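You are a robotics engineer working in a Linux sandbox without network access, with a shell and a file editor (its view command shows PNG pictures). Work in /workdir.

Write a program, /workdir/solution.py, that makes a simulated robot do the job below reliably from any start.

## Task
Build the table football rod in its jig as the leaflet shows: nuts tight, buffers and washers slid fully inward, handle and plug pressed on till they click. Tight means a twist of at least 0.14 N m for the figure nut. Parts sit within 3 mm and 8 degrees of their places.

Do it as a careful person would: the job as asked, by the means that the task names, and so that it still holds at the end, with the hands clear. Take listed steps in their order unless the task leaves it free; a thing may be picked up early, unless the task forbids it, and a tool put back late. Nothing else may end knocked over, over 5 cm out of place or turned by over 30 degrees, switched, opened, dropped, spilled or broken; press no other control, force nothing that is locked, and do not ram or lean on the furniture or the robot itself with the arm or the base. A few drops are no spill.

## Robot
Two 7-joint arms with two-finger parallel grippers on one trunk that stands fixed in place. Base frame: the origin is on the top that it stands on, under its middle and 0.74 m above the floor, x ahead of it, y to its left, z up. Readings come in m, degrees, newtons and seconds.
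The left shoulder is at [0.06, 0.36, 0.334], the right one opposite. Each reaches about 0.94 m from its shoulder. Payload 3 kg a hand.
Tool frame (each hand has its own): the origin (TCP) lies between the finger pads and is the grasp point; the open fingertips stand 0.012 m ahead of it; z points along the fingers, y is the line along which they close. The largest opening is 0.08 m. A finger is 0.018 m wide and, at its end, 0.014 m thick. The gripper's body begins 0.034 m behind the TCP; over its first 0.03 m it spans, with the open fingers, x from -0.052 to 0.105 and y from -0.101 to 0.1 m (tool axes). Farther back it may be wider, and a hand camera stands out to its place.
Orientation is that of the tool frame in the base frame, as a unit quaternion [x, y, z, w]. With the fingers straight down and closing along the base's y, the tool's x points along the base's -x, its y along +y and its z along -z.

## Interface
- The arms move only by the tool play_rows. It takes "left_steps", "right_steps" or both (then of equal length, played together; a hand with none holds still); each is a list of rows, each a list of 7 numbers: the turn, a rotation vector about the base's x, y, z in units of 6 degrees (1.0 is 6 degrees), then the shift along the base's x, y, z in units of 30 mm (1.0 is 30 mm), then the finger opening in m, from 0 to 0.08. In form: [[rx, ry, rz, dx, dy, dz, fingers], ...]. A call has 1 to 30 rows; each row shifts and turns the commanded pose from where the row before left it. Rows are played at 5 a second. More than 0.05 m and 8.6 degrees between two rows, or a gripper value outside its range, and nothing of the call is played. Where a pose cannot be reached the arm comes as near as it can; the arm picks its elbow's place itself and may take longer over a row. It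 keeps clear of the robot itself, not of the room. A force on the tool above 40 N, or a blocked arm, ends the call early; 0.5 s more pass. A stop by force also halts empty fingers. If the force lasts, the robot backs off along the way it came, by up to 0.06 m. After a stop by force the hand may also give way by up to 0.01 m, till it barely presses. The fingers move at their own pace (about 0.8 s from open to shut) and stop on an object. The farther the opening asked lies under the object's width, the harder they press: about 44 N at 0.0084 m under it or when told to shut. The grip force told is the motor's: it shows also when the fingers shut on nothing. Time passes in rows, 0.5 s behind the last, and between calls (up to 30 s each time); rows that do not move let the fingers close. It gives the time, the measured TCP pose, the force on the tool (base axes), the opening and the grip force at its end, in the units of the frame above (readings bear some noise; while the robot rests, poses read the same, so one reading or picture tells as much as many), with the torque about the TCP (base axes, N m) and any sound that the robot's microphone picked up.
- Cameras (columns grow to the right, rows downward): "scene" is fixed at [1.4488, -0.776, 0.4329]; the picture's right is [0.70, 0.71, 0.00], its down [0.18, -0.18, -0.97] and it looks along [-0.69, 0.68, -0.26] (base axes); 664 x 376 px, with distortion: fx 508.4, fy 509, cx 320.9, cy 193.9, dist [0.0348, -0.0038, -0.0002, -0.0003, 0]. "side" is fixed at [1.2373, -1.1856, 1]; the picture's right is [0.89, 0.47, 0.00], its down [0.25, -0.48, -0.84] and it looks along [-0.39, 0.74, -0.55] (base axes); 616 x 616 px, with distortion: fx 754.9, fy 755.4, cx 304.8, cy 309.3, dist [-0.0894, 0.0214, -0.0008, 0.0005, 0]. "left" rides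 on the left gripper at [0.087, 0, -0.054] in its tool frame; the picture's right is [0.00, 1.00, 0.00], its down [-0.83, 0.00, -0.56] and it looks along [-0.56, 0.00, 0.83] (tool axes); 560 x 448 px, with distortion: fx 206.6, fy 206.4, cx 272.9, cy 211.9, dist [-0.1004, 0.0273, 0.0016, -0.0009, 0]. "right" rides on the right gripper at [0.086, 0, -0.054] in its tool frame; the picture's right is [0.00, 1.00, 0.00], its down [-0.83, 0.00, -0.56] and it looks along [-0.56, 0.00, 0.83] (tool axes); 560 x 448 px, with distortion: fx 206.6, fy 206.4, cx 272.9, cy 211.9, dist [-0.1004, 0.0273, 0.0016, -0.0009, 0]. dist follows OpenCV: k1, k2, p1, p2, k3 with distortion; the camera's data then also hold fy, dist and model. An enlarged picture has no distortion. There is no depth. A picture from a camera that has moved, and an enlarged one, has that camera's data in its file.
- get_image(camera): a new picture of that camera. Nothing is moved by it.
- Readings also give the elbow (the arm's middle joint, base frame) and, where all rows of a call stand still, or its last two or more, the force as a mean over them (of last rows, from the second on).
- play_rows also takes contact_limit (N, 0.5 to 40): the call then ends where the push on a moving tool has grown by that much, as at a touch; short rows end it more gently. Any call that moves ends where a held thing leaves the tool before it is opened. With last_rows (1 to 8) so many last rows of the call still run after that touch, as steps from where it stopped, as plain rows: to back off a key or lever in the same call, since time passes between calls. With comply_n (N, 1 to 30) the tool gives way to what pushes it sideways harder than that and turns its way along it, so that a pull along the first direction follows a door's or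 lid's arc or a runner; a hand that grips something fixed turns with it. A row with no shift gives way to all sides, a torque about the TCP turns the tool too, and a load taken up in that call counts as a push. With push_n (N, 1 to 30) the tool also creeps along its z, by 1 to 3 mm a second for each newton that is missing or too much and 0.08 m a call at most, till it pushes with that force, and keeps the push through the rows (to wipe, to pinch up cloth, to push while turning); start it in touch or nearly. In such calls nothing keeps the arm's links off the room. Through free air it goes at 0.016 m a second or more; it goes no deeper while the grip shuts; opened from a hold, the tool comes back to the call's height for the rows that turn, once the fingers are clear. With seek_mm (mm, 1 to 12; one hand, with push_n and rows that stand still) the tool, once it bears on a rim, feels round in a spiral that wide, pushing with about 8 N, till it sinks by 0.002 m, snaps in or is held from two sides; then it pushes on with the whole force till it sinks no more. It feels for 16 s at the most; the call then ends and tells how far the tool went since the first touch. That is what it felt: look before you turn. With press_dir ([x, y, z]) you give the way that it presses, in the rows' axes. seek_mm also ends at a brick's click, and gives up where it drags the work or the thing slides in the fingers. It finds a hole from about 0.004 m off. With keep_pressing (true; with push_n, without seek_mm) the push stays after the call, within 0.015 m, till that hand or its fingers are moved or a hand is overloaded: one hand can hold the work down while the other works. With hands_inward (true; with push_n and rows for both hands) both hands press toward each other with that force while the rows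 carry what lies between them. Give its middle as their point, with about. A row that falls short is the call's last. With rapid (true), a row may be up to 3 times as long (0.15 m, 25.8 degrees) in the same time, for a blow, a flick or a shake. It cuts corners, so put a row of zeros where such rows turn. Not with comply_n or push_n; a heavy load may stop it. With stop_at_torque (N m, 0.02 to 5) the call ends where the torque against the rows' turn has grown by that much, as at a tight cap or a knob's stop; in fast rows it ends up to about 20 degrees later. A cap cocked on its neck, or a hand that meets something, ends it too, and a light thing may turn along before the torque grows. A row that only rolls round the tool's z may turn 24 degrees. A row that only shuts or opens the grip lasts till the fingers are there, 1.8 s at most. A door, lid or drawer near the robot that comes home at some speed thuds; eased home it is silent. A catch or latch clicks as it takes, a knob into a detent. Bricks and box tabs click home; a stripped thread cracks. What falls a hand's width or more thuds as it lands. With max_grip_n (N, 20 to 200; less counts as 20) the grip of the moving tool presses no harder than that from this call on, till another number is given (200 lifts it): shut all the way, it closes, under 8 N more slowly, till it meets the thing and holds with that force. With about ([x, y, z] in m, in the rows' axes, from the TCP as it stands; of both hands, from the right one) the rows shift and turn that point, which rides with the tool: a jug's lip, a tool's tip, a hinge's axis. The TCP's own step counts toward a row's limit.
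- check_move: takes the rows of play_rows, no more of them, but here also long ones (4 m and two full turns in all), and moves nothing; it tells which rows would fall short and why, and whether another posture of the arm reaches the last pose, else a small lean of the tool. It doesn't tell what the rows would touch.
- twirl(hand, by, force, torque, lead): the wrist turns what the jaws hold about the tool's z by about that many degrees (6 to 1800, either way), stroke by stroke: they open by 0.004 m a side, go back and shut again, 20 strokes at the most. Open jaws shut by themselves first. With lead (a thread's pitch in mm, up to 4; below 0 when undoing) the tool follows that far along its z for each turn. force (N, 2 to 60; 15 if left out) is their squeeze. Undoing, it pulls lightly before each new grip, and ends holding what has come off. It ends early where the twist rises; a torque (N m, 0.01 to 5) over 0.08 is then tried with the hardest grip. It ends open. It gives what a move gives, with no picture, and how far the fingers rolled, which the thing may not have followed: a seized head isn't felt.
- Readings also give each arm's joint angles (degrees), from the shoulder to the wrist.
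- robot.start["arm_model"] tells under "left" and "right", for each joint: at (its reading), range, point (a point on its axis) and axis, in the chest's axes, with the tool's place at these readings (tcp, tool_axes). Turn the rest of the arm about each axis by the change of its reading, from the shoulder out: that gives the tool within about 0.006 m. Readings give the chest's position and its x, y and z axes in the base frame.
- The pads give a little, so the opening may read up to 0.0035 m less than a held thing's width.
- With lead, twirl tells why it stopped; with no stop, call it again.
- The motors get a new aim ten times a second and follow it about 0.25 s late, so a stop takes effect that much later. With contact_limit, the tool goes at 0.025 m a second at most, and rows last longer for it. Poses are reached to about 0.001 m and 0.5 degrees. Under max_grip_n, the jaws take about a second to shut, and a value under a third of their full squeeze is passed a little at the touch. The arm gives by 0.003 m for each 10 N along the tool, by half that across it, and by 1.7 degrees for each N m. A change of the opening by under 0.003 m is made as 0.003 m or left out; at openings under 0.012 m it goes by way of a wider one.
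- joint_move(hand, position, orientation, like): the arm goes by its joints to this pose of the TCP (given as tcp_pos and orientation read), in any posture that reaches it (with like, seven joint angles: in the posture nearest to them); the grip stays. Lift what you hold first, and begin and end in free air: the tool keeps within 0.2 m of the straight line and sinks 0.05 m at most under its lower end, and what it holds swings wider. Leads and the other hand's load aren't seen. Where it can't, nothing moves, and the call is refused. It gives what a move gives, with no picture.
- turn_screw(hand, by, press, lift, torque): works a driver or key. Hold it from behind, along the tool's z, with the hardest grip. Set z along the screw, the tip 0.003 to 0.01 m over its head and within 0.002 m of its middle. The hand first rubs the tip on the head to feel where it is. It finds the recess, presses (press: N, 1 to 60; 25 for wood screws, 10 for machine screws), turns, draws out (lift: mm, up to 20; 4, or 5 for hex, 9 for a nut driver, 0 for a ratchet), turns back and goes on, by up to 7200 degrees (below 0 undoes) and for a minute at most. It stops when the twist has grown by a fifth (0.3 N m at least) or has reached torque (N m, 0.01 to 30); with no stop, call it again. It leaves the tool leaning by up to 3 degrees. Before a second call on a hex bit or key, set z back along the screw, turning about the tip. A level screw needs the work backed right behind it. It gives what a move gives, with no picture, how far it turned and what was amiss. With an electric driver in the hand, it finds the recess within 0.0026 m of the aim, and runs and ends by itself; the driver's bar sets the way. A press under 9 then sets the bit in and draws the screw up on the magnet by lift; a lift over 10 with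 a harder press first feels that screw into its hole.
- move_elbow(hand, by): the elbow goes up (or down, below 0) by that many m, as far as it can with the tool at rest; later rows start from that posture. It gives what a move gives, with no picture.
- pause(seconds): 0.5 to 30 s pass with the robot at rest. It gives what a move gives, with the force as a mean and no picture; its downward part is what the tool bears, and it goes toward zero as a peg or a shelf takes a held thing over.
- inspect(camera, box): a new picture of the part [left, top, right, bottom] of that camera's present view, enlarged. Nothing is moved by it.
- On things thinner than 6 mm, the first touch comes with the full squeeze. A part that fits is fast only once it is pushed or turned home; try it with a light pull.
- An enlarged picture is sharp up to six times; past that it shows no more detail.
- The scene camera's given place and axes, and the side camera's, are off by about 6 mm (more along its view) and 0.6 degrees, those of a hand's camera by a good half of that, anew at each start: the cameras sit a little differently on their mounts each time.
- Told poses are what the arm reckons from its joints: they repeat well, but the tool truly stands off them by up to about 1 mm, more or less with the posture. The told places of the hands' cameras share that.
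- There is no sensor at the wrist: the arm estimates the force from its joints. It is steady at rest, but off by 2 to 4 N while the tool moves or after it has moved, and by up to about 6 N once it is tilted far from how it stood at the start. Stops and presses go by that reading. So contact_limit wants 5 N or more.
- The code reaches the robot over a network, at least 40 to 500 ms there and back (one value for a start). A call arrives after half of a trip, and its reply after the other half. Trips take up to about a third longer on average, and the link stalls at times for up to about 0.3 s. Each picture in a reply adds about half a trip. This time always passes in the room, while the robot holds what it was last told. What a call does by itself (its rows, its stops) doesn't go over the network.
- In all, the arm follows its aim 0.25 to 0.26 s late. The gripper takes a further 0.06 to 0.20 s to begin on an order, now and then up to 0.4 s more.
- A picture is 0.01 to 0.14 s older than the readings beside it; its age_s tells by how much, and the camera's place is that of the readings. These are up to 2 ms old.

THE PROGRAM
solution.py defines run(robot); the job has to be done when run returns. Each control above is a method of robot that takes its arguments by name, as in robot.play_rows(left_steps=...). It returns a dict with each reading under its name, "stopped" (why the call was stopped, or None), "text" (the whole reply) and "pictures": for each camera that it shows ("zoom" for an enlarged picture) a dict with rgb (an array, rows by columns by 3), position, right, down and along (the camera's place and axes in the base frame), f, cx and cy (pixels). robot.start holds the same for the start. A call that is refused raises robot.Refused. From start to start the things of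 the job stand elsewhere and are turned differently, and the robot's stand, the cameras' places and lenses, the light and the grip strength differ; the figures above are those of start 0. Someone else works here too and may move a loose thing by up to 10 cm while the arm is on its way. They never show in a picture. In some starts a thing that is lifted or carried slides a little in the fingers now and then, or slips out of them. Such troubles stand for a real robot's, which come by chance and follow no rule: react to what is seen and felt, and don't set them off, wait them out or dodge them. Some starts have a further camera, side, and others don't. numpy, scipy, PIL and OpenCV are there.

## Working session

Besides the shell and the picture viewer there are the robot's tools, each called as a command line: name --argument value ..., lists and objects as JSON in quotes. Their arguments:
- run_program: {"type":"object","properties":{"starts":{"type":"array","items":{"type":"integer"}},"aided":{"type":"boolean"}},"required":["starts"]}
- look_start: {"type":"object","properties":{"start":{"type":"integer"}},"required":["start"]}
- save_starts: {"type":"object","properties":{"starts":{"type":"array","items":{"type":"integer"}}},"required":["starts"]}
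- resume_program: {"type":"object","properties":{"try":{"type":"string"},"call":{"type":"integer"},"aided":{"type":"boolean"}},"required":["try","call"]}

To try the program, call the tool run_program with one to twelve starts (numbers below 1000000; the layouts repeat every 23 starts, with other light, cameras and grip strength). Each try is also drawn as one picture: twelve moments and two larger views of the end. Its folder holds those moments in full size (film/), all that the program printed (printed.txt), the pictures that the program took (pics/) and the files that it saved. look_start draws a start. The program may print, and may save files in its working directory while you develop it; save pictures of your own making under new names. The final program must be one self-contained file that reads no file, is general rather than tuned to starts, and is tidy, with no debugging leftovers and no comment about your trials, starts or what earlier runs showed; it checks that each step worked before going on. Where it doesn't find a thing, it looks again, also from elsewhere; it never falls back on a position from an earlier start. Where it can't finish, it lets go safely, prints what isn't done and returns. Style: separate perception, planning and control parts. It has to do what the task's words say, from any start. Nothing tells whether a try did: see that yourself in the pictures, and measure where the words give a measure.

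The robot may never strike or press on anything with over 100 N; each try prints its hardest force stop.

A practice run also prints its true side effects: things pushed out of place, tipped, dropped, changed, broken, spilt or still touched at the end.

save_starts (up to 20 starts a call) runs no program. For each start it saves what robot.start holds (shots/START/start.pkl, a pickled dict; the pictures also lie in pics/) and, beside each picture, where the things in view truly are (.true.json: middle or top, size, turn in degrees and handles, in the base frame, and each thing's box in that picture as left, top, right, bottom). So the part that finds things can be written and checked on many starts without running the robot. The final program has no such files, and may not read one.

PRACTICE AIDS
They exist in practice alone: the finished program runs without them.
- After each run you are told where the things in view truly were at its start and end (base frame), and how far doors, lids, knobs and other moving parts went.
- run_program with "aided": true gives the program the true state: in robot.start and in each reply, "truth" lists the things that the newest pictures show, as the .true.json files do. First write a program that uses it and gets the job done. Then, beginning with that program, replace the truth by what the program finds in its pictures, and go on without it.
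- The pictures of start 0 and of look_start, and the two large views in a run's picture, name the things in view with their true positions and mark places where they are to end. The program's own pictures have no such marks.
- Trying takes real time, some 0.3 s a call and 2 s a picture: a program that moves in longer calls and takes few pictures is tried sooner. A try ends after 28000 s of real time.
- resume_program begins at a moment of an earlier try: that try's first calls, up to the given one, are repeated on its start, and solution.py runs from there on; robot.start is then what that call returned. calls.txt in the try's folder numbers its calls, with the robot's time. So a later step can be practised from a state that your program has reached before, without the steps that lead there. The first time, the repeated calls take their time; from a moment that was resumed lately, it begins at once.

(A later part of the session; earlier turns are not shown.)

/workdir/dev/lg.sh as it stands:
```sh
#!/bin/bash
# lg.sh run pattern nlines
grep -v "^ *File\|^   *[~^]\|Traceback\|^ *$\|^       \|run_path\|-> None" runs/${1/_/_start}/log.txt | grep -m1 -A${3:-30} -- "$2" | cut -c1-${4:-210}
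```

```bash
cd /workdir && dev/lg.sh 054_91 "== right buffer" 44 200 | grep -v "^jig\|^  handle"; echo;  dev/lg.sh 054_87 "== right buffer" 60 200 | grep -v "^jig\|^  handle"
```

```text
== right buffer (call 338 t 1022.7 v111 fit87)
   measure figure [ 455.13 -154.93   55.01    0.09   -0.03    0.46] d [ 0.13  0.14 -0.34  0.09 -0.03  0.39] share 0.96 fit88
   rod end [ 455.25 -264.93   55.01    0.      0.   -179.94]
   confirm buffer [ 651.09 -314.92   22.82    0.      0.      0.08] True share 1.00 fit89
   feel right at [ 650.7 -314.9   28.4] short [ 0.39 -0.02 -0.58] F [1.5 0.7 0.1] 
   took buffer (0, 0, 0) slant (0, 0) tool [ 651.07 -314.88   42.8   180.      0.    -89.92] lean 0 held [  0.   0.   5. 180.   0. -90.] gap 25.2
   feel right at [ 455.3 -282.1   60.2] short [-0.03  0.17 -0.19] F [1.3 3.  0.6] 
   load [ 455.27 -282.06   54.93    0.62   -0.05 -179.95] held [  -0.04    0.02    5.27 -179.3    -0.03   89.79] gap 25.2 F [1.3 3.  0.6] share 0.95 fit90
   feel right at [ 455.  -268.1   59.8] short [0.27 0.07 0.47] F [ 1.7 -0.3 -1.1] 
   load [ 454.99 -268.01   54.55    0.1     0.05 -179.79] held [  -0.01    0.01    5.25 -179.09   -0.05   89.63] gap 25.2 F [ 1.7 -0.3 -1.1] share 0.94 fit91
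   feel right at [ 454.9 -185.3   60. ] short [ 0.27 -0.06  0.25] F [-0.9  0.5 -0.6] 
== sliding the right buffer in (call 363 t 1068.0 v116 fit91)
   measure buffer [ 454.68 -184.96   54.46   -0.04    0.    179.95] d [-0.35  0.26 -0.29  0.04 -0.   -0.11] share 0.95 fit92
== left buffer (call 365 t 1070.0 v117 fit92)
   measure figure [453.51 145.16  55.1    0.05  -0.02   0.08] d [-1.14  0.23 -0.25  0.05 -0.02  0.02] share 0.89 fit93
   measure rod [453.91 328.48  54.74   0.02  -0.     0.1 ] d [-0.54  0.55 -0.61  0.02 -0.    0.04] share 1.00 fit94
   rod end [453.98 365.16  54.66  -0.11   0.    -0.12]
   confirm buffer [580.88 444.2   22.84   0.    -0.    -0.01] True share 1.00 fit95
   feel left at [581.2 444.1  28. ] short [-0.32  0.1  -0.16] F [ 0.9 -1.1 -1. ] 
   took buffer (0, 0, 0) slant (0, 0) tool [ 580.85  444.16   42.85 -180.      0.     89.99] lean 0 held [  -0.    0.    5. -180.    0.   90.] gap 25.4
   feel left at [453.8 381.8  59.4] short [0.22 0.37 0.23] F [ 1.   0.3 -1.3] 
   load [453.81 382.25  54.07   1.31  -0.17  -0.09] held [   0.45   -0.01    5.33 -178.69    0.     90.01] gap 25.4 F [ 1.   0.3 -1.3] share 0.98 fit96
   feel left at [453.8 368.1  59.5] short [ 0.2  -0.25  0.5 ] F [ 0.   0.7 -0.2] 
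   load [453.78 368.59  54.28   0.67  -0.02  -0.13] held [   0.59   -0.02    5.21 -178.2     0.02   90.13] gap 25.2 F [ 0.   0.7 -0.2] share 1.00 fit97
   feel left at [453.7 175.2  60.1] short [-0.1   0.11  0.16] F [-1.5  0.3 -0.4] 
== sliding the left buffer in (call 395 t 1124.1 v124 fit97)
   measure buffer [453.62 176.1   54.57  -0.06  -0.    -0.22] d [-1.    0.48 -0.18 -0.06 -0.   -0.29] share 0.80 fit98
   feel left at [453.3 201.3  58.7] short [ 0.29 -0.2  -0.35] F [ 0.  -0.8  0.5] 
   feel left at [453.4 195.   58.6] short [ 0.16 -0.11 -0.29] F [0.5 0.2 0.2] 
   measure buffer [453.5  174.9   54.56  -0.07  -0.     0.09] d [-1.12 -0.03 -0.19 -0.07 -0.    0.02] share 0.72 fit99
== right washer (call 405 t 1139.7 v126 fit99)
   measure figure [ 455.16 -155.4    55.09    0.09   -0.01   -0.08] d [ 0.17 -0.33 -0.26  0.09 -0.01 -0.15] share 0.97 fit100
   rod end [ 455.29 -265.4    55.09    0.      0.   -179.94]
   confirm washer [ 578.29 -315.32   22.84    0.      0.     -0.18] True share 0.91 fit101
   feel right at [ 577.9 -315.2   28.2] short [ 0.39 -0.12 -0.36] F [1.5 3.  1.1] 
   took washer (0, 0, 0) slant (0, 0) tool [ 578.27 -315.36   42.85  180.      0.    -90.18] lean 0 held [  -0.   -0.    5. -180.    0.  -90.] gap 25.7
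   feel right at [ 455.2 -273.2   59.9] short [ 0.1  -0.2   0.19] F [ 1.1  2.  -1. ] 
   load [ 455.19 -273.17   54.38   -0.06   -0.15  179.9 ] held [ -0.03  -0.01   5.52 179.94  -0.01  89.94] gap 25.7 F [ 1.1  2.  -1. ] share 0.34 fit107
   feel right at [ 455.8 -259.2   60.4] short [-0.53 -0.22  0.21] F [2.2 0.6 0. ] 
   load [ 455.79 -259.     54.75    0.21   -0.16  179.92] held [  -0.2    -0.01    5.65 -179.79   -0.01   89.92] gap 25.7 F [2.2 0.6 0. ] share 0.39 fit113
   feel right at [ 454.9 -207.1   60.4] short [ 0.31 -0.04  0.34] F [ 3.   0.3 -0.2] 
== sliding the right washer in (call 430 t 1185.1 v131 fit113)
sliding the right washer in: the washer is not where it was expected

== right buffer (call 373 t 1105.7 v125 fit111)
   measure figure [ 455.35 -154.43   54.58   -0.25   -0.04   -0.03] d [ 0.28  0.64 -0.51 -0.25 -0.04  0.06] share 0.87 fit112
   rod end [ 455.19 -264.43   54.58    0.      0.    179.92]
   confirm buffer [ 650.9  -315.25   22.53    0.      0.      0.01] True share 1.00 fit113
   feel right at [ 650.9 -315.4   27.6] short [-0.    0.15 -0.07] F [3.9 1.  0.6] 
   [388 play_rows t=1129.5] stopped in row 3 (right hand): the held thing left the tool; the commanded pose is now the measured one
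right buffer: the fingers missed the buffer
   measure figure [ 455.65 -154.52   54.4    -0.23   -0.03    0.05] d [ 0.58  0.55 -0.68 -0.23 -0.03  0.13] share 0.85 fit122
   rod end [ 455.49 -264.52   54.4     0.      0.    179.92]
   confirm buffer [ 650.2  -314.47   22.5     0.     -0.     -0.07] True share 1.00 fit123
   feel right at [ 650.4 -314.4   27.2] short [-0.2  -0.07  0.3 ] F [2.5 1.1 0.5] 
   took buffer (0, 0, 0) slant (0, 0) tool [ 650.2  -314.42   42.45 -180.     -0.     89.93] lean 0 held [   0.    0.    5. -180.    0.   90.] gap 25.0
   feel right at [ 455.4 -281.7   59.6] short [ 0.07  0.18 -0.2 ] F [ 1.7 -1.4 -1.8] 
   load [ 455.39 -281.41   54.5     0.37    0.07  179.91] held [  -0.29    0.01    5.1  -179.55    0.02   90.09] gap 25.0 F [ 1.7 -1.4 -1.8] share 0.98 fit124
   feel right at [ 455.9 -268.2   59.1] short [-0.4   0.35  0.4 ] F [ 2.  -0.4  0.4] 
   load [ 455.85 -267.9    54.02    0.09   -0.35  179.87] held [  -0.26    0.02    5.08 -179.43    0.03   90.13] gap 25.0 F [ 2.  -0.4  0.4] share 1.00 fit125
   feel right at [ 455.6 -185.1   59. ] short [ 0.03 -0.28  0.48] F [ 2.1 -1.  -0.4] 
== sliding the right buffer in (call 432 t 1210.5 v143 fit125)
   measure buffer [ 455.69 -184.99   54.23   -0.02   -0.   -179.93] d [ 0.66 -0.22 -0.25  0.02  0.    0.16] share 0.93 fit126
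== left buffer (call 434 t 1212.6 v144 fit126)
   measure figure [454.71 145.25  54.63   0.15  -0.06   0.35] d [-0.81  0.32 -0.45  0.15 -0.06  0.43] share 0.85 fit127
   measure rod [454.14 329.04  54.4   -0.06  -0.     0.13] d [-1.64  1.11 -0.68 -0.06 -0.    0.21] share 1.00 fit128
   rod end [454.03 365.25  54.36  -0.07   0.     0.18]
   confirm buffer [581.3  445.3   22.58  -0.    -0.     0.04] True share 1.00 fit129
   feel left at [581.  445.1  27.6] short [ 0.3   0.2  -0.02] F [1.5 3.  3.2] 
   took buffer (0, 0, 0) slant (0, 0) tool [ 581.26  445.31   42.6  -180.      0.     90.03] lean 0 held [  -0.   -0.    5. -180.    0.   90.] gap 25.2
   feel left at [453.8 382.   59.5] short [ 0.18  0.26 -0.16] F [0.  1.9 2. ] 
   load [453.6  381.85  54.75   0.83  -0.01   0.1 ] held [  -0.17   -0.2     4.75 -179.34    0.01   90.06] gap 25.2 F [0.  1.9 2. ] share 1.00 fit130
   feel left at [454.1 368.9  58.7] short [ 0.12 -0.42  0.4 ] F [-0.8  2.8 -0.7] 
   load [453.87 368.79  54.06   0.62  -0.02   0.08] held [  -0.06   -0.23    4.64 -178.73    0.02   90.08] gap 25.2 F [-0.8  2.8 -0.7] share 1.00 fit131
   [461 play_rows t=1261.6] stopped in row 29 (left hand): touch; 
   feel left at [454.3 235.3  58.6] short [  0.55 -60.1    0.63] F [-0.5  1.8  0.3] STOP
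== sliding the left buffer in (call 463 t 1265.5 v151 fit131)
   measure buffer [454.1  235.37  54.22   0.02  -0.     0.31] d [-1.55  0.21 -0.26  0.02 -0.    0.39] share 1.00 fit132
   feel left at [454.4 260.   58.1] short [-0.26  0.37 -0.02] F [-0.8  4.1  1.2] 
   feel left at [454.2 195.4  58.7] short [-0.16 -0.47 -0.63] F [-0.7  3.4 -0.1] 
   measure buffer [454.58 175.    54.26  -0.11  -0.    -0.36] d [-0.98  0.07 -0.22 -0.11 -0.   -0.28] share 0.67 fit133
== right washer (call 474 t 1287.8 v153 fit133)
   measure figure [ 455.78 -154.5    54.44   -0.19   -0.05   -0.12] d [ 0.7   0.57 -0.64 -0.19 -0.05 -0.04] share 0.88 fit134
   rod end [ 455.61 -264.5    54.44    0.      0.    179.92]
   confirm washer [ 578.43 -315.84   22.57    0.      0.     -0.34] True share 0.93 fit135
   feel right at [ 578.8 -315.6   28. ] short [-0.37 -0.24 -0.43] F [ 2.4 -1.1 -0.5] 
   took washer (0, 0, 0) slant (0, 0) tool [ 578.43 -315.86   42.6   180.      0.    -90.34] lean 0 held [ -0.   0.   5. 180.   0. -90.] gap 25.4
   feel right at [ 455.4 -272.1   59.5] short [ 0.2  -0.4  -0.06] F [ 2.5  1.7 -0.4] 
   load [ 455.34 -271.92   54.16    0.15    0.08  180.  ] held [  -0.19    0.06    5.34 -179.93   -0.     90.  ] gap 25.4 F [ 2.5  1.7 -0.4] share 0.37 fit141
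   feel right at [ 455.8 -258.4   59.8] short [-0.11 -0.3  -0.01] F [1.9 0.5 3.7] 
   load [ 455.74 -258.08   54.36    0.46    0.09 -180.  ] held [  -0.32    0.07    5.44 -179.62   -0.     90.  ] gap 25.4 F [1.9 0.5 3.7] share 0.38 fit147
   feel right at [ 455.5 -206.8   59.4] short [ 0.27 -0.35  0.48] F [2.9 0.7 2. ] 
== sliding the right washer in (call 499 t 1335.1 v158 fit147)
   measure washer [ 455.24 -206.44   54.42    0.23   -0.   -179.82] d [ 0.24 -0.01 -0.06 -0.23  0.    0.26] share 1.00 fit148
   feel right at [ 455.6 -221.9   58.3] short [-0.39 -0.54 -0.22] F [ 1.1  0.4 -0.4] 
   feel right at [ 455.3 -208.8   58.3] short [-0.05 -0.24 -0.19] F [ 3.8 -1.   0.9] 
   measure washer [ 455.37 -197.62   54.46    0.25    0.   -179.98] d [ 0.35  0.44 -0.02 -0.25  0.    0.1 ] share 1.00 fit149
== left washer (call 509 t 1351.6 v160 fit149)
   measure figure [454.25 144.75  54.5    0.12  -0.05  -0.18] d [-1.27 -0.18 -0.58  0.12 -0.06 -0.09] share 0.83 fit150
   measure rod [454.16 328.75  54.43  -0.04  -0.     0.18] d [-1.63  0.82 -0.65 -0.04 -0.    0.27] share 0.99 fit151
   rod end [454.14 364.75  54.42  -0.02   0.     0.03]
   confirm washer [578.86 375.52  22.57  -0.    -0.     0.19] True share 0.91 fit152
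   feel left at [579.  375.8  27.6] short [-0.14 -0.28 -0.03] F [1.8 2.6 1.8] 
```

```bash
cd /workdir; wc -l src/*; cat src/a_model.py
```

```text
   322 src/a_model.py
   489 src/b_perception.py
   383 src/c_planning.py
   237 src/d_control.py
   675 src/e_task.py
   154 src/z_debug.py
  2260 total
"""Builds the table football rod in its jig, in the order of the leaflet.

Parts of this file:
  geometry    rigid transforms and the shapes of the parts and of the hand
  perception  finding parts in the hand cameras' pictures, camera calibration
  planning    grasps, viewpoints and free places
  control     moving the arms and fingers
  task        the leaflet's steps, each with its check

Lengths are in metres and angles in degrees; shapes are drawn in millimetres.
"""
import contextlib
import copy
import itertools
from dataclasses import dataclass, replace
from functools import partial

import cv2
import numpy as np
from scipy.ndimage import median_filter
from scipy.spatial.transform import Rotation

MM = 0.001


class Trouble(Exception):
    """A step did not work."""


# ============================================================================
# Geometry
# ============================================================================

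def shift(x=0.0, y=0.0, z=0.0):
    pose = np.eye(4)
    pose[:3, 3] = x, y, z
    return pose


def turn(x=0.0, y=0.0, z=0.0):
    pose = np.eye(4)
    pose[:3, :3] = Rotation.from_rotvec([x, y, z], degrees=True).as_matrix()
    return pose


def twist(six):
    return shift(*six[:3]) @ turn(*six[3:6])


def inverse(pose):
    return np.linalg.inv(pose)


def apply(pose, points):
    return np.asarray(points) @ pose[:3, :3].T + pose[:3, 3]


def origin(pose):
    return pose[:3, 3].copy()


def moved(pose, by):
    """The pose shifted along the base's axes."""
    return shift(*by) @ pose


def raised(pose, by):
    return shift(z=by) @ pose


def at_height(pose, z):
    return raised(pose, z - pose[2, 3])


def rotation_vector(pose):
    return Rotation.from_matrix(pose[:3, :3]).as_rotvec(degrees=True)


def difference(pose, reference):
    """Shift and turn that lead from the reference to the pose, in the base's axes."""
    return np.r_[origin(pose) - origin(reference), rotation_vector(pose @ inverse(reference))]


def is_near(pose, reference, distance, angle):
    miss = difference(pose, reference)
    return length(miss[:3]) < distance and length(miss[3:]) < angle


def heading(pose):
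    """Turn about the vertical of a pose whose z axis points roughly up."""
    return np.degrees(np.arctan2(pose[1, 0] - pose[0, 1], pose[0, 0] + pose[1, 1]))


def bearing(vector):
    return np.degrees(np.arctan2(vector[1], vector[0]))


def levelled(pose):
    return shift(*origin(pose)) @ turn(z=heading(pose))


def through(right, left):
    """The upright pose midway between two points whose y axis runs from the first to the second."""
    x, y, z = (left - right) / length(left - right)
    return shift(*(left + right) / 2) @ turn(z=np.degrees(np.arctan2(-x, y))) @ turn(x=np.degrees(np.arcsin(z)))


def tilt(pose, reference=np.eye(4), axis=2):
    """The angle between an axis of the pose and the same axis of the reference."""
    return np.degrees(np.arccos(np.clip(pose[:3, axis] @ reference[:3, axis], -1, 1)))


def wrapped(angle, middle=0.0):
    return (angle - middle + 180.0) % 360.0 - 180.0 + middle


def length(vector):
    return float(np.linalg.norm(vector))


UP, DOWN = np.array([0.0, 0.0, 1.0]), np.array([0.0, 0.0, -1.0])
FINGERS_DOWN = turn(y=180)
ACROSS, ALL_ROUND = (90, -90), tuple(range(0, 360, 45))


def tool_down(position, yaw=0.0):
    return shift(*position) @ turn(z=yaw) @ FINGERS_DOWN


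def tool_yaw(tool):
    return heading(tool @ FINGERS_DOWN)


def lean(tool):
    return tilt(tool, FINGERS_DOWN)


def box(xs, ys, zs, rounding=0.3):
    low, high = np.sort([xs, ys, zs], axis=1).T
    octant = np.array([v for v in itertools.product(range(4), repeat=3) if sum(v) == 3], float)
    octant /= np.linalg.norm(octant, axis=1, keepdims=True)
    signs = np.array(list(itertools.product((-1, 1), repeat=3)))
    corners = signs[:, None] * ((high - low) / 2 - rounding + rounding * octant)
    return ((low + high) / 2 + corners).reshape(-1, 3) * MM


def lathe(profile, axis="z", at=(0, 0, 0), sides=48):
    """Body of revolution from (radius, place along the axis) pairs."""
    angles = np.arange(sides) * 2 * np.pi / sides
    rings = np.vstack([np.c_[r * np.cos(angles), r * np.sin(angles), np.full(sides, h)] for r, h in profile])
    return (np.roll(rings, "zxy".index(axis), axis=1) + at) * MM


def cylinder(radius, start, end, axis="z", chamfer=0.6, at=(0, 0, 0)):
    return lathe([(radius - chamfer, start), (radius, start + chamfer),
                  (radius, end - chamfer), (radius - chamfer, end)], axis, at)


@dataclass
class Piece:
    """A convex piece of a shape.

    cue names the colour by which its outline shows; without one it only hides
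    other outlines. With a normal it is a mark on a face, such as a hole.
    """
    points: np.ndarray
    cue: str = None
    normal: tuple = None


# A figure's half has its origin on the stud's axis in the joint face, x toward
# the feet and z along the stud. Round parts for the rod have their axis along y.

def figure_half(side):
    return [Piece(box((-20, 22), (-14.95, 14.95), (0, 14 * side), 3.0), "red"),
            Piece(box((-39.9, -20), (-8.9, 8.9), (0, 10 * side), 3.8), "red"),
            Piece(box((22, 34), (-8.5, 8.5), (0, 8.5 * side), 0.8)),
            Piece(box((34, 60.2), (-6.9, 6.9), (0, 5.5 * side), 1.2), "red"),
            Piece(box((60.2, 74.9), (-11.9, 11.9), (0, 7.4 * side), 1.5), "dark"),
            Piece(lathe([(7.5, -15.5), (7.5, 15.5)], "y", sides=12))]


def nest_shape():
    pieces = [Piece(box((-24.45, 24.45), (-18.45, 18.45), (-19.8, 0)), "wood")]
    for sx, sy in itertools.product((-1, 1), repeat=2):
        pieces += [Piece(box((24.45 * sx, 13.55 * sx), (18.45 * sy, 15.5 * sy), (-1, 7)), "wood"),
                   Piece(box((24.45 * sx, 21.5 * sx), (15.5 * sy, 8.9 * sy), (-1, 7)), "wood")]
    return pieces


def hand_shape(gap):
    """Fingers and palm in the tool frame, a little oversize."""
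    half = gap / MM / 2
    pieces = [Piece(box((-30, 30), (-101, 101), (-90, -35), 3))]
    for side in (-1, 1):
        tip = box((-9.3, 9.3), (side * (half - 0.3), side * (half + 14.5)), (-6, 10.5), 1.5)
        neck = box((-9.3, 9.3), (side * (half + 8), side * (half + 16)), (-8, -5))
        wrist = box((-10.5, 10.5), (side * (half + 12), side * (half + 27)), (-34, -21))
        pieces += [Piece(tip), Piece(np.vstack([neck, wrist]))]
    return pieces


def slab(xs, ys, z, step):
    """A grid of points at one z."""
    axes = [np.linspace(low, high, int(np.ceil((high - low) / step)) + 1) for low, high in (xs, ys)]
    return np.stack(np.meshgrid(*axes, [z]), axis=-1).reshape(-1, 3) * MM


FINGER_POINTS = np.vstack([slab((-9.7, 9.7), (0, np.interp(z, (-22, -6), (28, 16))), z, 2)
                           for z in range(12, -34, -4)])
PALM_SECTIONS = ((20, -33), (25, -46), (27, -60), (31, -75), (31, -90))
BODY_POINTS = np.vstack([*(slab((-x, x), (-102, 102), z, 4) for x, z in PALM_SECTIONS),
                         slab((-54, -26), (-19, 19), -46, 4), slab((74, 100), (-14, 14), -49, 4),
                         slab((74, 114), (-14, 14), -68, 4), lathe([(145, -207)], sides=120)])


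def hand_points(gap):
    """Points all through the fingers, the palm and the camera and round the wrist, in the tool frame."""
    finger = FINGER_POINTS + (0, gap / 2, 0)
    return np.vstack([finger, finger * (1, -1, 1), BODY_POINTS])


def disc(radius, height):
    return lathe([(radius, height)])


@dataclass(eq=False)
class Kind:
    """A kind of part.

    A lie is a pose in which it can rest over a point of the mat, with the turn after which it
    looks the same again; the first is the one to fit it from. The look is the coloured pieces by
    which it is told from afar. The stand is what may hide some of it while it lies there.
    """
    name: str
    shape: list
    lies: list
    look: list = None
    stand: tuple = ()

    def __post_init__(self):
        self.cue, self.core = self.shape[0].cue, self.shape[0].points.mean(axis=0)
        self.look = self.look or [piece for piece in self.shape if piece.cue == self.cue]
        self.points = np.vstack([piece.points for piece in self.shape if piece.cue] or [self.shape[0].points])
        self.middle = (self.points.min(axis=0) + self.points.max(axis=0)) / 2
        self.is_long = np.ptp(self.points, axis=0).max() > 50 * MM


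@dataclass(eq=False)
class Part:
    """A part in its pose; it is studied once that has been seen from two sides."""
    kind: Kind
    pose: np.ndarray
    studied: bool = False

    @property
    def outlines(self):
        return [apply(self.pose, piece.points) for piece in self.kind.shape]

    @property
    def middle(self):
        return apply(self.pose, self.kind.middle)

    def is_at(self, other):
        return length(apply(self.pose, self.kind.core) - apply(other.pose, other.kind.core)) < 11 * MM

    def is_seated_as(self, other):
        return other is not None and is_near(other.pose, self.pose, 2.5 * MM, 5)


def lying(height, repeat, attitude=np.eye(4)):
    return shift(z=height * MM) @ attitude, repeat


NEST_PITCH = 150 * MM
FOOT_REST = Piece(box((62, 73), (-10, 10), (-19.8, 7)), "wood")
NEST = Kind("nest", nest_shape(), [lying(32, 360)], nest_shape() + [FOOT_REST])
PLATE = Kind("plate", [Piece(box((-57, 70), (-186, 186), (-32, -19.8)))]
             + [Piece(FOOT_REST.points + (0, k * NEST_PITCH, 0)) for k in (-1, 0, 1)], [])
BACK = Kind("figure back", figure_half(-1) + [Piece(cylinder(2.5, -7, 24))], [lying(14, 360)])
FRONT = Kind("figure front", figure_half(1) + [Piece(disc(2.9, 14), "hole", (0, 0, 1))], [lying(0, 360)])
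NUT = Kind("nut", [Piece(cylinder(10.47, 0, 10), "brass")], [lying(0, 0), lying(10.5, 180, turn(x=90))])
BUFFER = Kind("buffer", [Piece(cylinder(13.48, -11, 11, "y"), "dark")], [lying(13.5, 180), lying(11, 0, turn(x=90))])
WASHER = Kind("washer", [Piece(cylinder(13.5, -2, 2, "y"), "white")], [lying(13.5, 180), lying(2, 0, turn(x=90))],
              stand=(Piece(box((-11, 11), (-6, 6), (-13.5, -5))),))
HANDLE = Kind("handle", [Piece(cylinder(15.96, -50.1, 50.1, "y"), "dark")], [lying(16, 180)])
PLUG = Kind("plug", [Piece(lathe([(13.2, 0), (13.45, 0.4), (13.45, 10.15), (12.95, 11.4), (11.7, 11.9)], "y"), "red"),
                     Piece(lathe([(7.97, -10.1), (8.97, -8), (8.97, 0)], "y"), "red")],
            [lying(13.5, 360), lying(10.1, 0, turn(x=90)), lying(11.9, 0, turn(x=-90))])
GREY_BAND = Piece(cylinder(7.05, -31, 31, "y", 0.2), "dark")
ROD = Kind("rod", [GREY_BAND, Piece(cylinder(7, -593, -31, "y")), Piece(cylinder(7, 31, 37, "y"))], [lying(26, 360)],
           look=[GREY_BAND, Piece(box((-7, 7), (-130, -31), (-7, 7)), "other"),
                 Piece(box((-7, 7), (42, 52), (-7, 7)), "mat")])

FIGURE = Kind("figure", figure_half(1) + figure_half(-1), [])
ROD_PIECE = Kind("piece of rod", [Piece(cylinder(7, -35, 35, "y"))], [])

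COUNTS = {BACK: 3, FRONT: 3, HANDLE: 1, PLUG: 1, NUT: 3, BUFFER: 2, WASHER: 2, ROD: 1}
HALVES, ROUND = (BACK, FRONT), (BUFFER, WASHER, HANDLE, PLUG)

LEAFLET_BEHIND_JIG, LEAFLET_HEIGHT = 265 * MM, 400 * MM
RING_STOP = 19 * MM
NEST_ABOVE_MAT, PLATE_THICKNESS = 32 * MM, 12.2 * MM
HALF_THICKNESS = 14 * MM
STUD_TIP = 24 * MM
SEAT_IN_NEST = shift(-1 * MM, 0, HALF_THICKNESS)
BAND_FROM_MIDDLE_HOLE = shift(y=333 * MM)
ROD_ENDS = {-1: 260 * MM, 1: 370 * MM}
HALF_LENGTHS = {BUFFER: 11 * MM, WASHER: 2 * MM, HANDLE: 50 * MM}
HANDLE_BORE = 59 * MM
SPIGOT = 10 * MM
THREAD_PITCH = 0.8 * MM
FINGER_EDGE, FINGERTIP = 9 * MM, 12 * MM
NUT_FACE = shift(z=10 * MM)


def spun_toward(kind, pose, direction):
    """The pose; for a round part, turned about its axis so that its top, as it lies on its rim, faces that way."""
    x, y, z = direction @ pose[:3, :3]
    if kind is NUT:
        return pose @ turn(z=np.degrees(np.arctan2(-x, y)))
    return pose @ turn(y=np.degrees(np.arctan2(x, z))) if kind in ROUND else pose
```

```bash
cd /workdir; cat src/c_planning.py
```

```text
# ============================================================================
# Planning
# ============================================================================

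@dataclass
class Grip:
    """A way to hold a part that is so wide, with jaws that open by the squeeze less.

    The tool comes down the part's z at one of the yaws, till that point of the part lies so deep
    ahead of the TCP. The slant then turns it about its own x and y through the point, and one of
    the spins about the part's axes. To lay the part down, the hand may lean by the tipping angle.
    """
    point: tuple
    depth: float
    width: float
    yaws: tuple = (0, 180)
    squeeze: float = 10 * MM
    slant: tuple = (0, 0)
    spins: tuple = ((0, 0),)
    tipping: float = 30

    @property
    def slack(self):
        """By how much the part may be wider between jaws that close on it askew."""
        return 14 * MM * abs(np.sin(np.radians(self.slant[0])))

    def tools(self, pose):
        return [pose @ shift(*np.multiply(self.point, MM)) @ turn(*spin) @ turn(z=yaw) @ FINGERS_DOWN
                @ turn(*self.slant) @ shift(z=-self.depth * MM) for spin in self.spins for yaw in self.yaws]

    def reaches(self, tool, pose):
        """Whether the point lies between the pads."""
        x, _, z = apply(inverse(tool) @ pose, np.multiply(self.point, MM))
        return abs(x) < FINGER_EDGE and z < 11.3 * MM


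GRIPS = {BACK: Grip((1, 0, -7), 7.5, 30 * MM),
         FRONT: Grip((17.5, 0, 6), 7.8, 30 * MM),
         NUT: Grip((0, 0, 5), 9.5, 21 * MM, ALL_ROUND),
         BUFFER: Grip((0, 0, 0), 5, 27 * MM, ACROSS, 3 * MM),
         WASHER: Grip((0, 0, 0), 5, 27 * MM, ACROSS),
         HANDLE: Grip((0, 0, 0), 4, 32 * MM, ACROSS),
         PLUG: Grip((0, 10.5, 0), 5, 27 * MM, ACROSS),
         ROD: Grip((0, 0, 0), 3, 14 * MM, ACROSS)}
# A front that lies upside down is taken by its feet and swung over its head.
TURN_OVER = Grip((68, 0, 3.7), 8, 24 * MM, spins=((0, 138),), tipping=70)
# A nut that lies upside down is first stood on its rim, with a grip that is swung by this angle.
ONTO_RIM = -134
BY_STUD = Grip((0, 0, 17), 0, 5 * MM, ALL_ROUND)
# Places along a figure half, with its width and thickness there.
FIGURE_SECTIONS = ((1, 30, 14), (17.5, 30, 14), (-14, 30, 14), (-31, 18, 10), (47, 14, 5.5), (70, 24, 7.4))
MOST_LEAN, MOST_STRAIN = 50, 145
LEVEL_WAYS = [origin(turn(z=angle) @ shift(1)) for angle in range(0, 360, 20)]


def righting_grips(kind, swings):
    """Slanted grips across a short round part that does not lie the way it is fitted."""
    point, spins = ((0, 0, 5), (0,)) if kind is NUT else ((0, 6 if kind is PLUG else 0, 0), ALL_ROUND)
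    return [replace(GRIPS[kind], point=point, depth=3.5, slant=(0, swing), spins=[(0, spin) for spin in spins])
            for swing in swings]


def half_grips(kind):
    """Grips across a figure half at each of its sections, from each of its four sides; the straightest first."""
    grips = []
    for (x, width, thick), roll in itertools.product(FIGURE_SECTIONS, (0, 90, -90, 180)):
        across, high = (thick, width) if roll % 180 else (width, thick)
        point = (x, 0, np.sign(kind.core[2]) * thick / 2) + apply(turn(x=roll), (0, 0, max(high / 2 - 4, 0)))
        if abs(x) > 10 or not roll % 180:
            grips.append(Grip(point, 3, across * MM, spins=((roll, 0),)))
    grips += [BY_STUD] * (kind is BACK)
    return [replace(grip, slant=(askew, swing))
            for swing in (0, 22, -22) for askew in (0, 10, -10, 22, -22) for grip in grips]


def fitting_grips(kind):
    """The camera stays on the outer side of the handle and the plug. A ring also goes on with the hand leaning out."""
    if kind in (HANDLE, PLUG):
        return [replace(GRIPS[kind], yaws=(-90,))]
    return [GRIPS[kind], *(righting_grips(kind, (-22, -42)) if kind in (BUFFER, WASHER) else ())]


def shifting_grips(kind):
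    """Grips that are good enough to lay a part elsewhere."""
    if kind in HALVES:
        return [TURN_OVER] * (kind is FRONT) + half_grips(kind)
    if kind is HANDLE:
        grips = [replace(GRIPS[kind], point=(0, y, 0)) for y in (0, -20, 20, -40, 40)]
    else:
        grips = [GRIPS[kind], *righting_grips(kind, (-22, -42, 22, 42, 60))]
    if kind is NUT:
        grips += [replace(GRIPS[kind], point=(0, 0, 7.5), yaws=range(0, 360, 15))]
        grips += righting_grips(kind, (-60, ONTO_RIM, 90, -90, 180))
    if kind in (BUFFER, WASHER, PLUG):
        by_faces = replace(GRIPS[kind], depth=1, width=np.ptp(kind.points[:, 1]), yaws=(0, 180))
        grips += [replace(by_faces, point=(x, kind.middle[1] / MM, 4)) for x in (0, 7, -7, 12, -12)]
        grips += [replace(GRIPS[kind], point=(0, GRIPS[kind].point[1] + y, 0)) for y in (6, -6)]
    return grips + [replace(grip, slant=(roll, 0)) for grip in grips for roll in (6, -6) if not any(grip.slant)]


def footprint(part, by=(0, 0, 0)):
    return Chart.drawn([points + by for points in part.outlines])


class Relief:
    """How high things stand over each cell of the chart."""

    def __init__(self, ground, parts):
        self.heights = ground.copy()
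        for points in (points for part in parts for points in part.outlines):
            inside = Chart.drawn([points]) > 0
            self.heights[inside] = np.maximum(self.heights[inside], points[:, 2].max())

    def widened(self, cells):
        """The relief with everything in it that many cells wider."""
        relief = copy.copy(self)
        relief.heights = grown(self.heights, cells)
        return relief

    def lift_needed(self, tool, gap):
        """How much higher the hand has to stay at this pose to touch nothing."""
        points = apply(tool, hand_points(gap))
        return max(0.0, (self.heights[Chart.cells_of(points)] - points[:, 2]).max())


class Bench:
    """What is known of the bench: the jig, the parts fitted in it, the loose parts and their stands."""

    def __init__(self, jig):
        self.jig = jig
        self.mat = jig[2, 3] - NEST_ABOVE_MAT
        self.plate = Part(PLATE, jig)
        self.nests = [Part(NEST, jig @ shift(y=k * NEST_PITCH)) for k in (-1, 0, 1)]
        self.fitted, self.loose, self.fallen = [], [], {}
        self.on_mat, self.wood, self.rests, self.clutter = np.zeros((4, *Chart.CELLS), bool)

    @property
    def clear_height(self):
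        """At this height of the TCP a hand and its load pass over everything."""
        return self.jig[2, 3] + 70 * MM

    def seat(self, k):
        """Where the halves of figure k belong, counted from the right."""
        return self.nests[k].pose @ SEAT_IN_NEST

    def outward(self, side, distance):
        """The pose on the fitted rod's axis that far from its middle hole, with y toward that side's end."""
        return self.seat(1) @ turn(z=90 - 90 * side) @ shift(y=distance)

    def ring_seat(self, kind, side):
        """A buffer stops at the outer nest, a washer at the buffer."""
        inner = 2 * HALF_LENGTHS[BUFFER] if kind is WASHER else 0
        return self.outward(side, NEST_PITCH + RING_STOP + inner + HALF_LENGTHS[kind])

    def all_of(self, *kinds):
        return [part for part in self.loose if part.kind in kinds]

    def lacks(self, kind):
        return sum(part.kind is kind for part in self.known) < COUNTS[kind]

    @property
    def known(self):
        return self.loose + self.fitted

    def add_found(self, part):
        """Notes a part, if there is one and it is new. One that has stayed on the rod counts as put on."""
        if part and not any(map(part.is_at, self.known)):
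            x, _, z = apply(inverse(self.seat(1)), part.middle)
            (self.fitted if part.kind in ROUND and np.hypot(x, z) < 4 * MM else self.loose).append(part)

    def level_under(self, part):
        """The height of the mat, or of the plate where the part is over that."""
        return self.mat + PLATE_THICKNESS * Chart.drawn(self.plate.outlines)[Chart.cells_of(part.middle)]

    def lies_on_something(self, part):
        return part.middle[2] > self.mat + 15 * MM

    def neighbours(self, part):
        """The other loose parts that lie within a finger's room of it."""
        room = grown(footprint(part), 14) > 0
        return [other for other in self.loose
                if other is not part and other.kind is not ROD and room[footprint(other) > 0].any()]

    def note_ground(self, chart, y):
        """Takes the mat, the wooden stands and whatever else is no part from the chart's strip about that y."""
        strip = chart.seen & (np.abs(Chart.CORNER[1] + np.arange(Chart.CELLS[1]) * Chart.CELL - y) < 0.26)
        fringes = grown(np.uint8(chart.colours["red"] + chart.colours["brass"] > 0.3), 2) > 0
        self.wood[strip] = ((chart.colours["wood"] > 0.5) & ~fringes)[strip]
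        parts = grown(Chart.drawn([chart.shadow(points) for part in self.loose for points in part.outlines]), 4) > 0
        self.clutter[strip] = ((chart.colours["other"] > 0.5) & ~parts)[strip]
        self.on_mat |= chart.on_mat > 0
        for rod in self.all_of(ROD):
            self.rests |= grown(Chart.drawn(rod.outlines), 12) > 0

    def relief(self, without=(), coming=()):
        ground = self.mat + np.where(self.wood, np.where(self.rests, 31 * MM, 6 * MM), 0)
        ground[:Chart.cells_of(origin(self.jig) - (LEAFLET_BEHIND_JIG, 0, 0))[0]] = LEAFLET_HEIGHT
        parts = [self.plate, *self.nests, *self.known, *coming]
        return Relief(ground, [part for part in parts if part not in without])

    def relief_with_figures(self, without):
        """The relief as it will be when the rod and the figures lie in the jig."""
        halves = [Part(kind, self.seat(k)) for kind in (BACK, FRONT) for k in range(3)]
        return self.relief([*without, *self.all_of(ROD)], [*halves, Part(ROD, self.seat(1) @ BAND_FROM_MIDDLE_HOLE)])

    def bare_mat(self, *reliefs):
        return self.on_mat & np.all([relief.heights < self.mat + MM for relief in reliefs], axis=0)

    @property
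    def rods(self):
        return [part for part in self.known if part.kind is ROD]

    def sliding_room(self, part):
        """Where the part can slide on what it lies on; it passes under the rod."""
        lower = self.relief([part, *self.rods]).heights < apply(part.pose, part.kind.points)[:, 2].min() + 2 * MM
        return self.on_mat & lower | (grown(footprint(part), 1) > 0)


def viewpoint(mount, target, yaw, angle, distance, lean=(0, 0)):
    """The tool pose from which the camera sees the target at that angle to the fingers."""
    local = origin(mount) + distance * np.array([-np.sin(np.radians(angle)), 0, np.cos(np.radians(angle))])
    return shift(*target) @ turn(z=yaw) @ FINGERS_DOWN @ turn(*lean) @ shift(*-local)


def calibration_poses(arm, nest):
    """Views of a nest that differ enough in yaw and lean to tell the camera's mount."""
    views = [(80, 20, 0, 0.16), (80, 45, -20, 0.2), (0, 15, 0, 0.16), (0, 45, 0, 0.2), (0, 45, 25, 0.16),
             (0, 10, -25, 0.16), (-90, 45, 0, 0.2), (-90, 20, 0, 0.16)]
    return [viewpoint(arm.mount, origin(nest), yaw * arm.side, angle, distance, (0, lean))
            for yaw, angle, lean, distance in views]


def survey_pose(arm, x, y):
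    """The camera looks down on the whole depth of the mat from over this spot."""
    return viewpoint(arm.mount, (x, y, 0), 0, 17, 0.34, (0, 17))


def camera_over(arm, yaw, target, height):
    """The upright tool pose at that yaw and height from which the camera looks almost straight down on the target."""
    return tool_down((*target[:2], height), yaw) @ shift(-0.88 * arm.mount[0, 3])


def wrist_strain(arm, *tools):
    """How far the tool poses may turn the wrist from the middle of its range; endless where they are out of reach."""
    return max(abs(arm.wrist_turn(tool)) + lean(tool) if arm.reaches(tool) else np.inf for tool in tools)


def in_turn(bench, parts, side):
    """The parts in the order to fetch them: first any that lie on something, then from that side inward."""
    return sorted(parts, key=lambda part: (not bench.lies_on_something(part), -side * part.middle[1]))


def ways_in(relief, arm, grips, pose, later=None):
    """Each (grip, tool pose, opening) with which the hand fits in by a part, the best first.

    later is the pose that the part is to get, for which the wrist must have room too.
    """
    def strain(tool):
        return wrist_strain(arm, tool, tool if later is None else later @ inverse(pose) @ tool)

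    for grip in grips:
        tools = [tool for tool in grip.tools(pose)
                 if lean(tool) < MOST_LEAN and strain(tool) < MOST_STRAIN and not arm.has_failed_at(tool)]
        ways = [(relief.lift_needed(tool, opening), tool, opening)
                for tool in sorted(tools, key=lambda tool: strain(tool) + 3 * lean(tool))
                for opening in grip.width + grip.slack + np.array([14, 10, 6, 22]) * MM]
        for lift, tool, opening in sorted(ways, key=lambda way: round(way[0] / (2 * MM))):
            if grip.reaches(raised(tool, lift), pose):
                yield grip, raised(tool, lift), opening


def way_out(bench, part, tool, gap):
    """The shift that draws a gripped part out from under the rod, so that it can be lifted; or None."""
    above = [points for rod in bench.rods if rod.pose[2, 3] > part.middle[2] for points in rod.outlines]
    under = grown(Chart.drawn(above), 3) > 0
    if not under[footprint(part) > 0].any():
        return np.zeros(3)
    relief, room = bench.relief([part]), bench.sliding_room(part)
    ways = LEVEL_WAYS
    for distance in np.arange(1, 16) * 5 * MM:
        ways = [way for way in ways if room[footprint(part, distance * way) > 0].all()
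                and relief.lift_needed(moved(tool, distance * way), gap) < MM]
        for way in ways:
            if not under[footprint(part, distance * way) > 0].any():
                return distance * way
    return None


def way_to_take(bench, arm, part, grips, later=None):
    """The best way in by a loose part from which there is a way out, with that; or None."""
    for grip, tool, opening in ways_in(bench.relief(), arm, grips, part.pose, later):
        out = way_out(bench, part, tool, grip.width)
        if out is not None:
            return grip, tool, opening, out
    return None


def rolls(part, by):
    """Whether the part lies on its rim so that this shift would set it rolling."""
    axis = part.pose[:3, 2 if part.kind is NUT else 1]
    return part.kind in (NUT, *ROUND) and abs(axis[2]) < 0.5 and abs(axis @ by) < 0.85 * length(by)


def way_to_drag(bench, arm, part):
    """The wide open tool's pose with one fingertip on top of a part, and a shift into more room; or None."""
    relief, room, points = bench.relief([part]), bench.sliding_room(part), part.outlines[0]
    top = points[points[:, 2] > points[:, 2].max() - MM].mean(axis=0)
    clearance = np.minimum(cv2.distanceTransform(np.uint8(relief.heights < top[2]), cv2.DIST_L2, 3), 35)
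    over_edge = grown(np.uint8(relief.heights < points[:, 2].min() - 4 * MM), 2)
    ends = [(Chart.cells_of(top + by), by) for distance in (30, 20, 12) for by in distance * MM * np.array(LEVEL_WAYS)]
    ends.sort(key=lambda end: (rolls(part, end[1]), over_edge[end[0]], -clearance[end[0]]))
    tools = [tool_down(top + (FINGERTIP + MM) * UP, yaw) @ shift(y=finger * (aside * MM - WIDE_OPEN / 2))
             for aside in (-7, -2, 3, 7) for yaw in range(0, 360, 15) for finger in (1, -1)]
    tools = [tool for tool in tools if wrist_strain(arm, tool) < MOST_STRAIN and not arm.has_failed_at(tool)]
    for path in (np.linspace(0, by, 7) for _, by in ends):
        if all(room[footprint(part, by) > 0].all() for by in path):
            for tool in tools:
                if not any(relief.lift_needed(moved(tool, by), WIDE_OPEN - MM) for by in path):
                    return tool, path[-1]
    return None


def release_pose(load, place):
    """The tool pose that lays the load at that place. What the hand cannot lean, the part tips by itself."""
    tool, points = place @ inverse(load.pose), load.kind.points
    share = max(0, 1 - load.grip.tipping / max(lean(tool), 1))
    excess = turn(*share * rotation_vector(tool_down((0, 0, 0), tool_yaw(tool)) @ inverse(tool)))
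    pivot = apply(place, points[np.argmin(apply(excess @ place, points)[:, 2])])
    tool = shift(*pivot) @ excess @ shift(*-pivot) @ tool
    carried = np.vstack([apply(load.pose, points), hand_points(load.grip.width + 14 * MM)])
    return raised(tool, apply(place, points)[:, 2].min() - apply(tool, carried)[:, 2].min())


def drawn_back(tool):
    """The tool pose after the hand has drawn back from a part, the way it leans; that tips the part over."""
    return moved(tool, (*(-30 * MM * tool[:2, 2]), 3 * MM))


def next_lie(load):
    """How to lay down a load, and the grip to take it again: as it is fitted, unless that is too far a turn."""
    kind, lie, angle = load.kind, load.kind.lies[0][0], lean(load.pose)
    if kind in HALVES and angle > 100 + load.grip.tipping:
        return shift(z=HALF_THICKNESS) @ turn(x=180) @ lie, TURN_OVER
    if kind is NUT and angle > 150:
        return NUT_FACE @ turn(x=180), *righting_grips(kind, (ONTO_RIM,))
    if kind is NUT and angle > 75:
        return kind.lies[1][0], *righting_grips(kind, (60,))
    return lie, fitting_grips(kind)[0]


def free_place(bench, arm):
    """The nearest pose on the mat at which the arm can lay down its load and take it again with ease, or None."""
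    load, kind = arm.load, arm.load.kind
    lie, regrip = next_lie(load)
    now, later = bench.relief(), bench.relief_with_figures([])
    taboo, later = np.uint8(~bench.bare_mat(now, later) | bench.clutter), later.widened(5)

    def can_lay(tool):
        wrist_over_mat = bench.on_mat[Chart.cells_of(apply(tool, (0, 0, -0.25)))]
        lift = max(now.lift_needed(each, load.grip.width + 14 * MM) for each in (tool, drawn_back(tool)))
        return lift < MM and (lean(tool) < MOST_LEAN or wrist_over_mat)

    places = []
    for yaw in ALL_ROUND:
        pose = shift(z=bench.mat) @ turn(z=yaw) @ lie
        tool = release_pose(load, pose)
        if wrist_strain(arm, moved(tool, (*origin(load.taken)[:2], 0))) < MOST_STRAIN - 15:
            needed = grown(Chart.drawn(Part(kind, pose).outlines, 101), 12 if kind in ROUND else 6)
            for cell in np.argwhere(cv2.dilate(taboo, needed)[::4, ::4] == 0) * 4:
                places.append([moved(each, [*(Chart.CORNER + cell * Chart.CELL), 0]) for each in (pose, tool)])
    for pose, tool in sorted(places, key=lambda place: length(origin(place[0]) - origin(load.taken))):
        if can_lay(tool) and any(ways_in(later, arm, [regrip], pose)):
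            return pose
    return None


def search_pattern(way, step):
    """Offsets across the way of an insertion, nearest first."""
    first = DOWN if abs(way[2]) < 0.7 else np.array([0.0, 1.0, 0.0])
    spots = [(0, 0), (1, 0), (-1, 0), (0, 1), (0, -1), (1, 1), (1, -1), (-1, 1), (-1, -1), (2, 0), (-2, 0)]
    return [step * (a * first + b * np.cross(way, first)) for a, b in spots]
```

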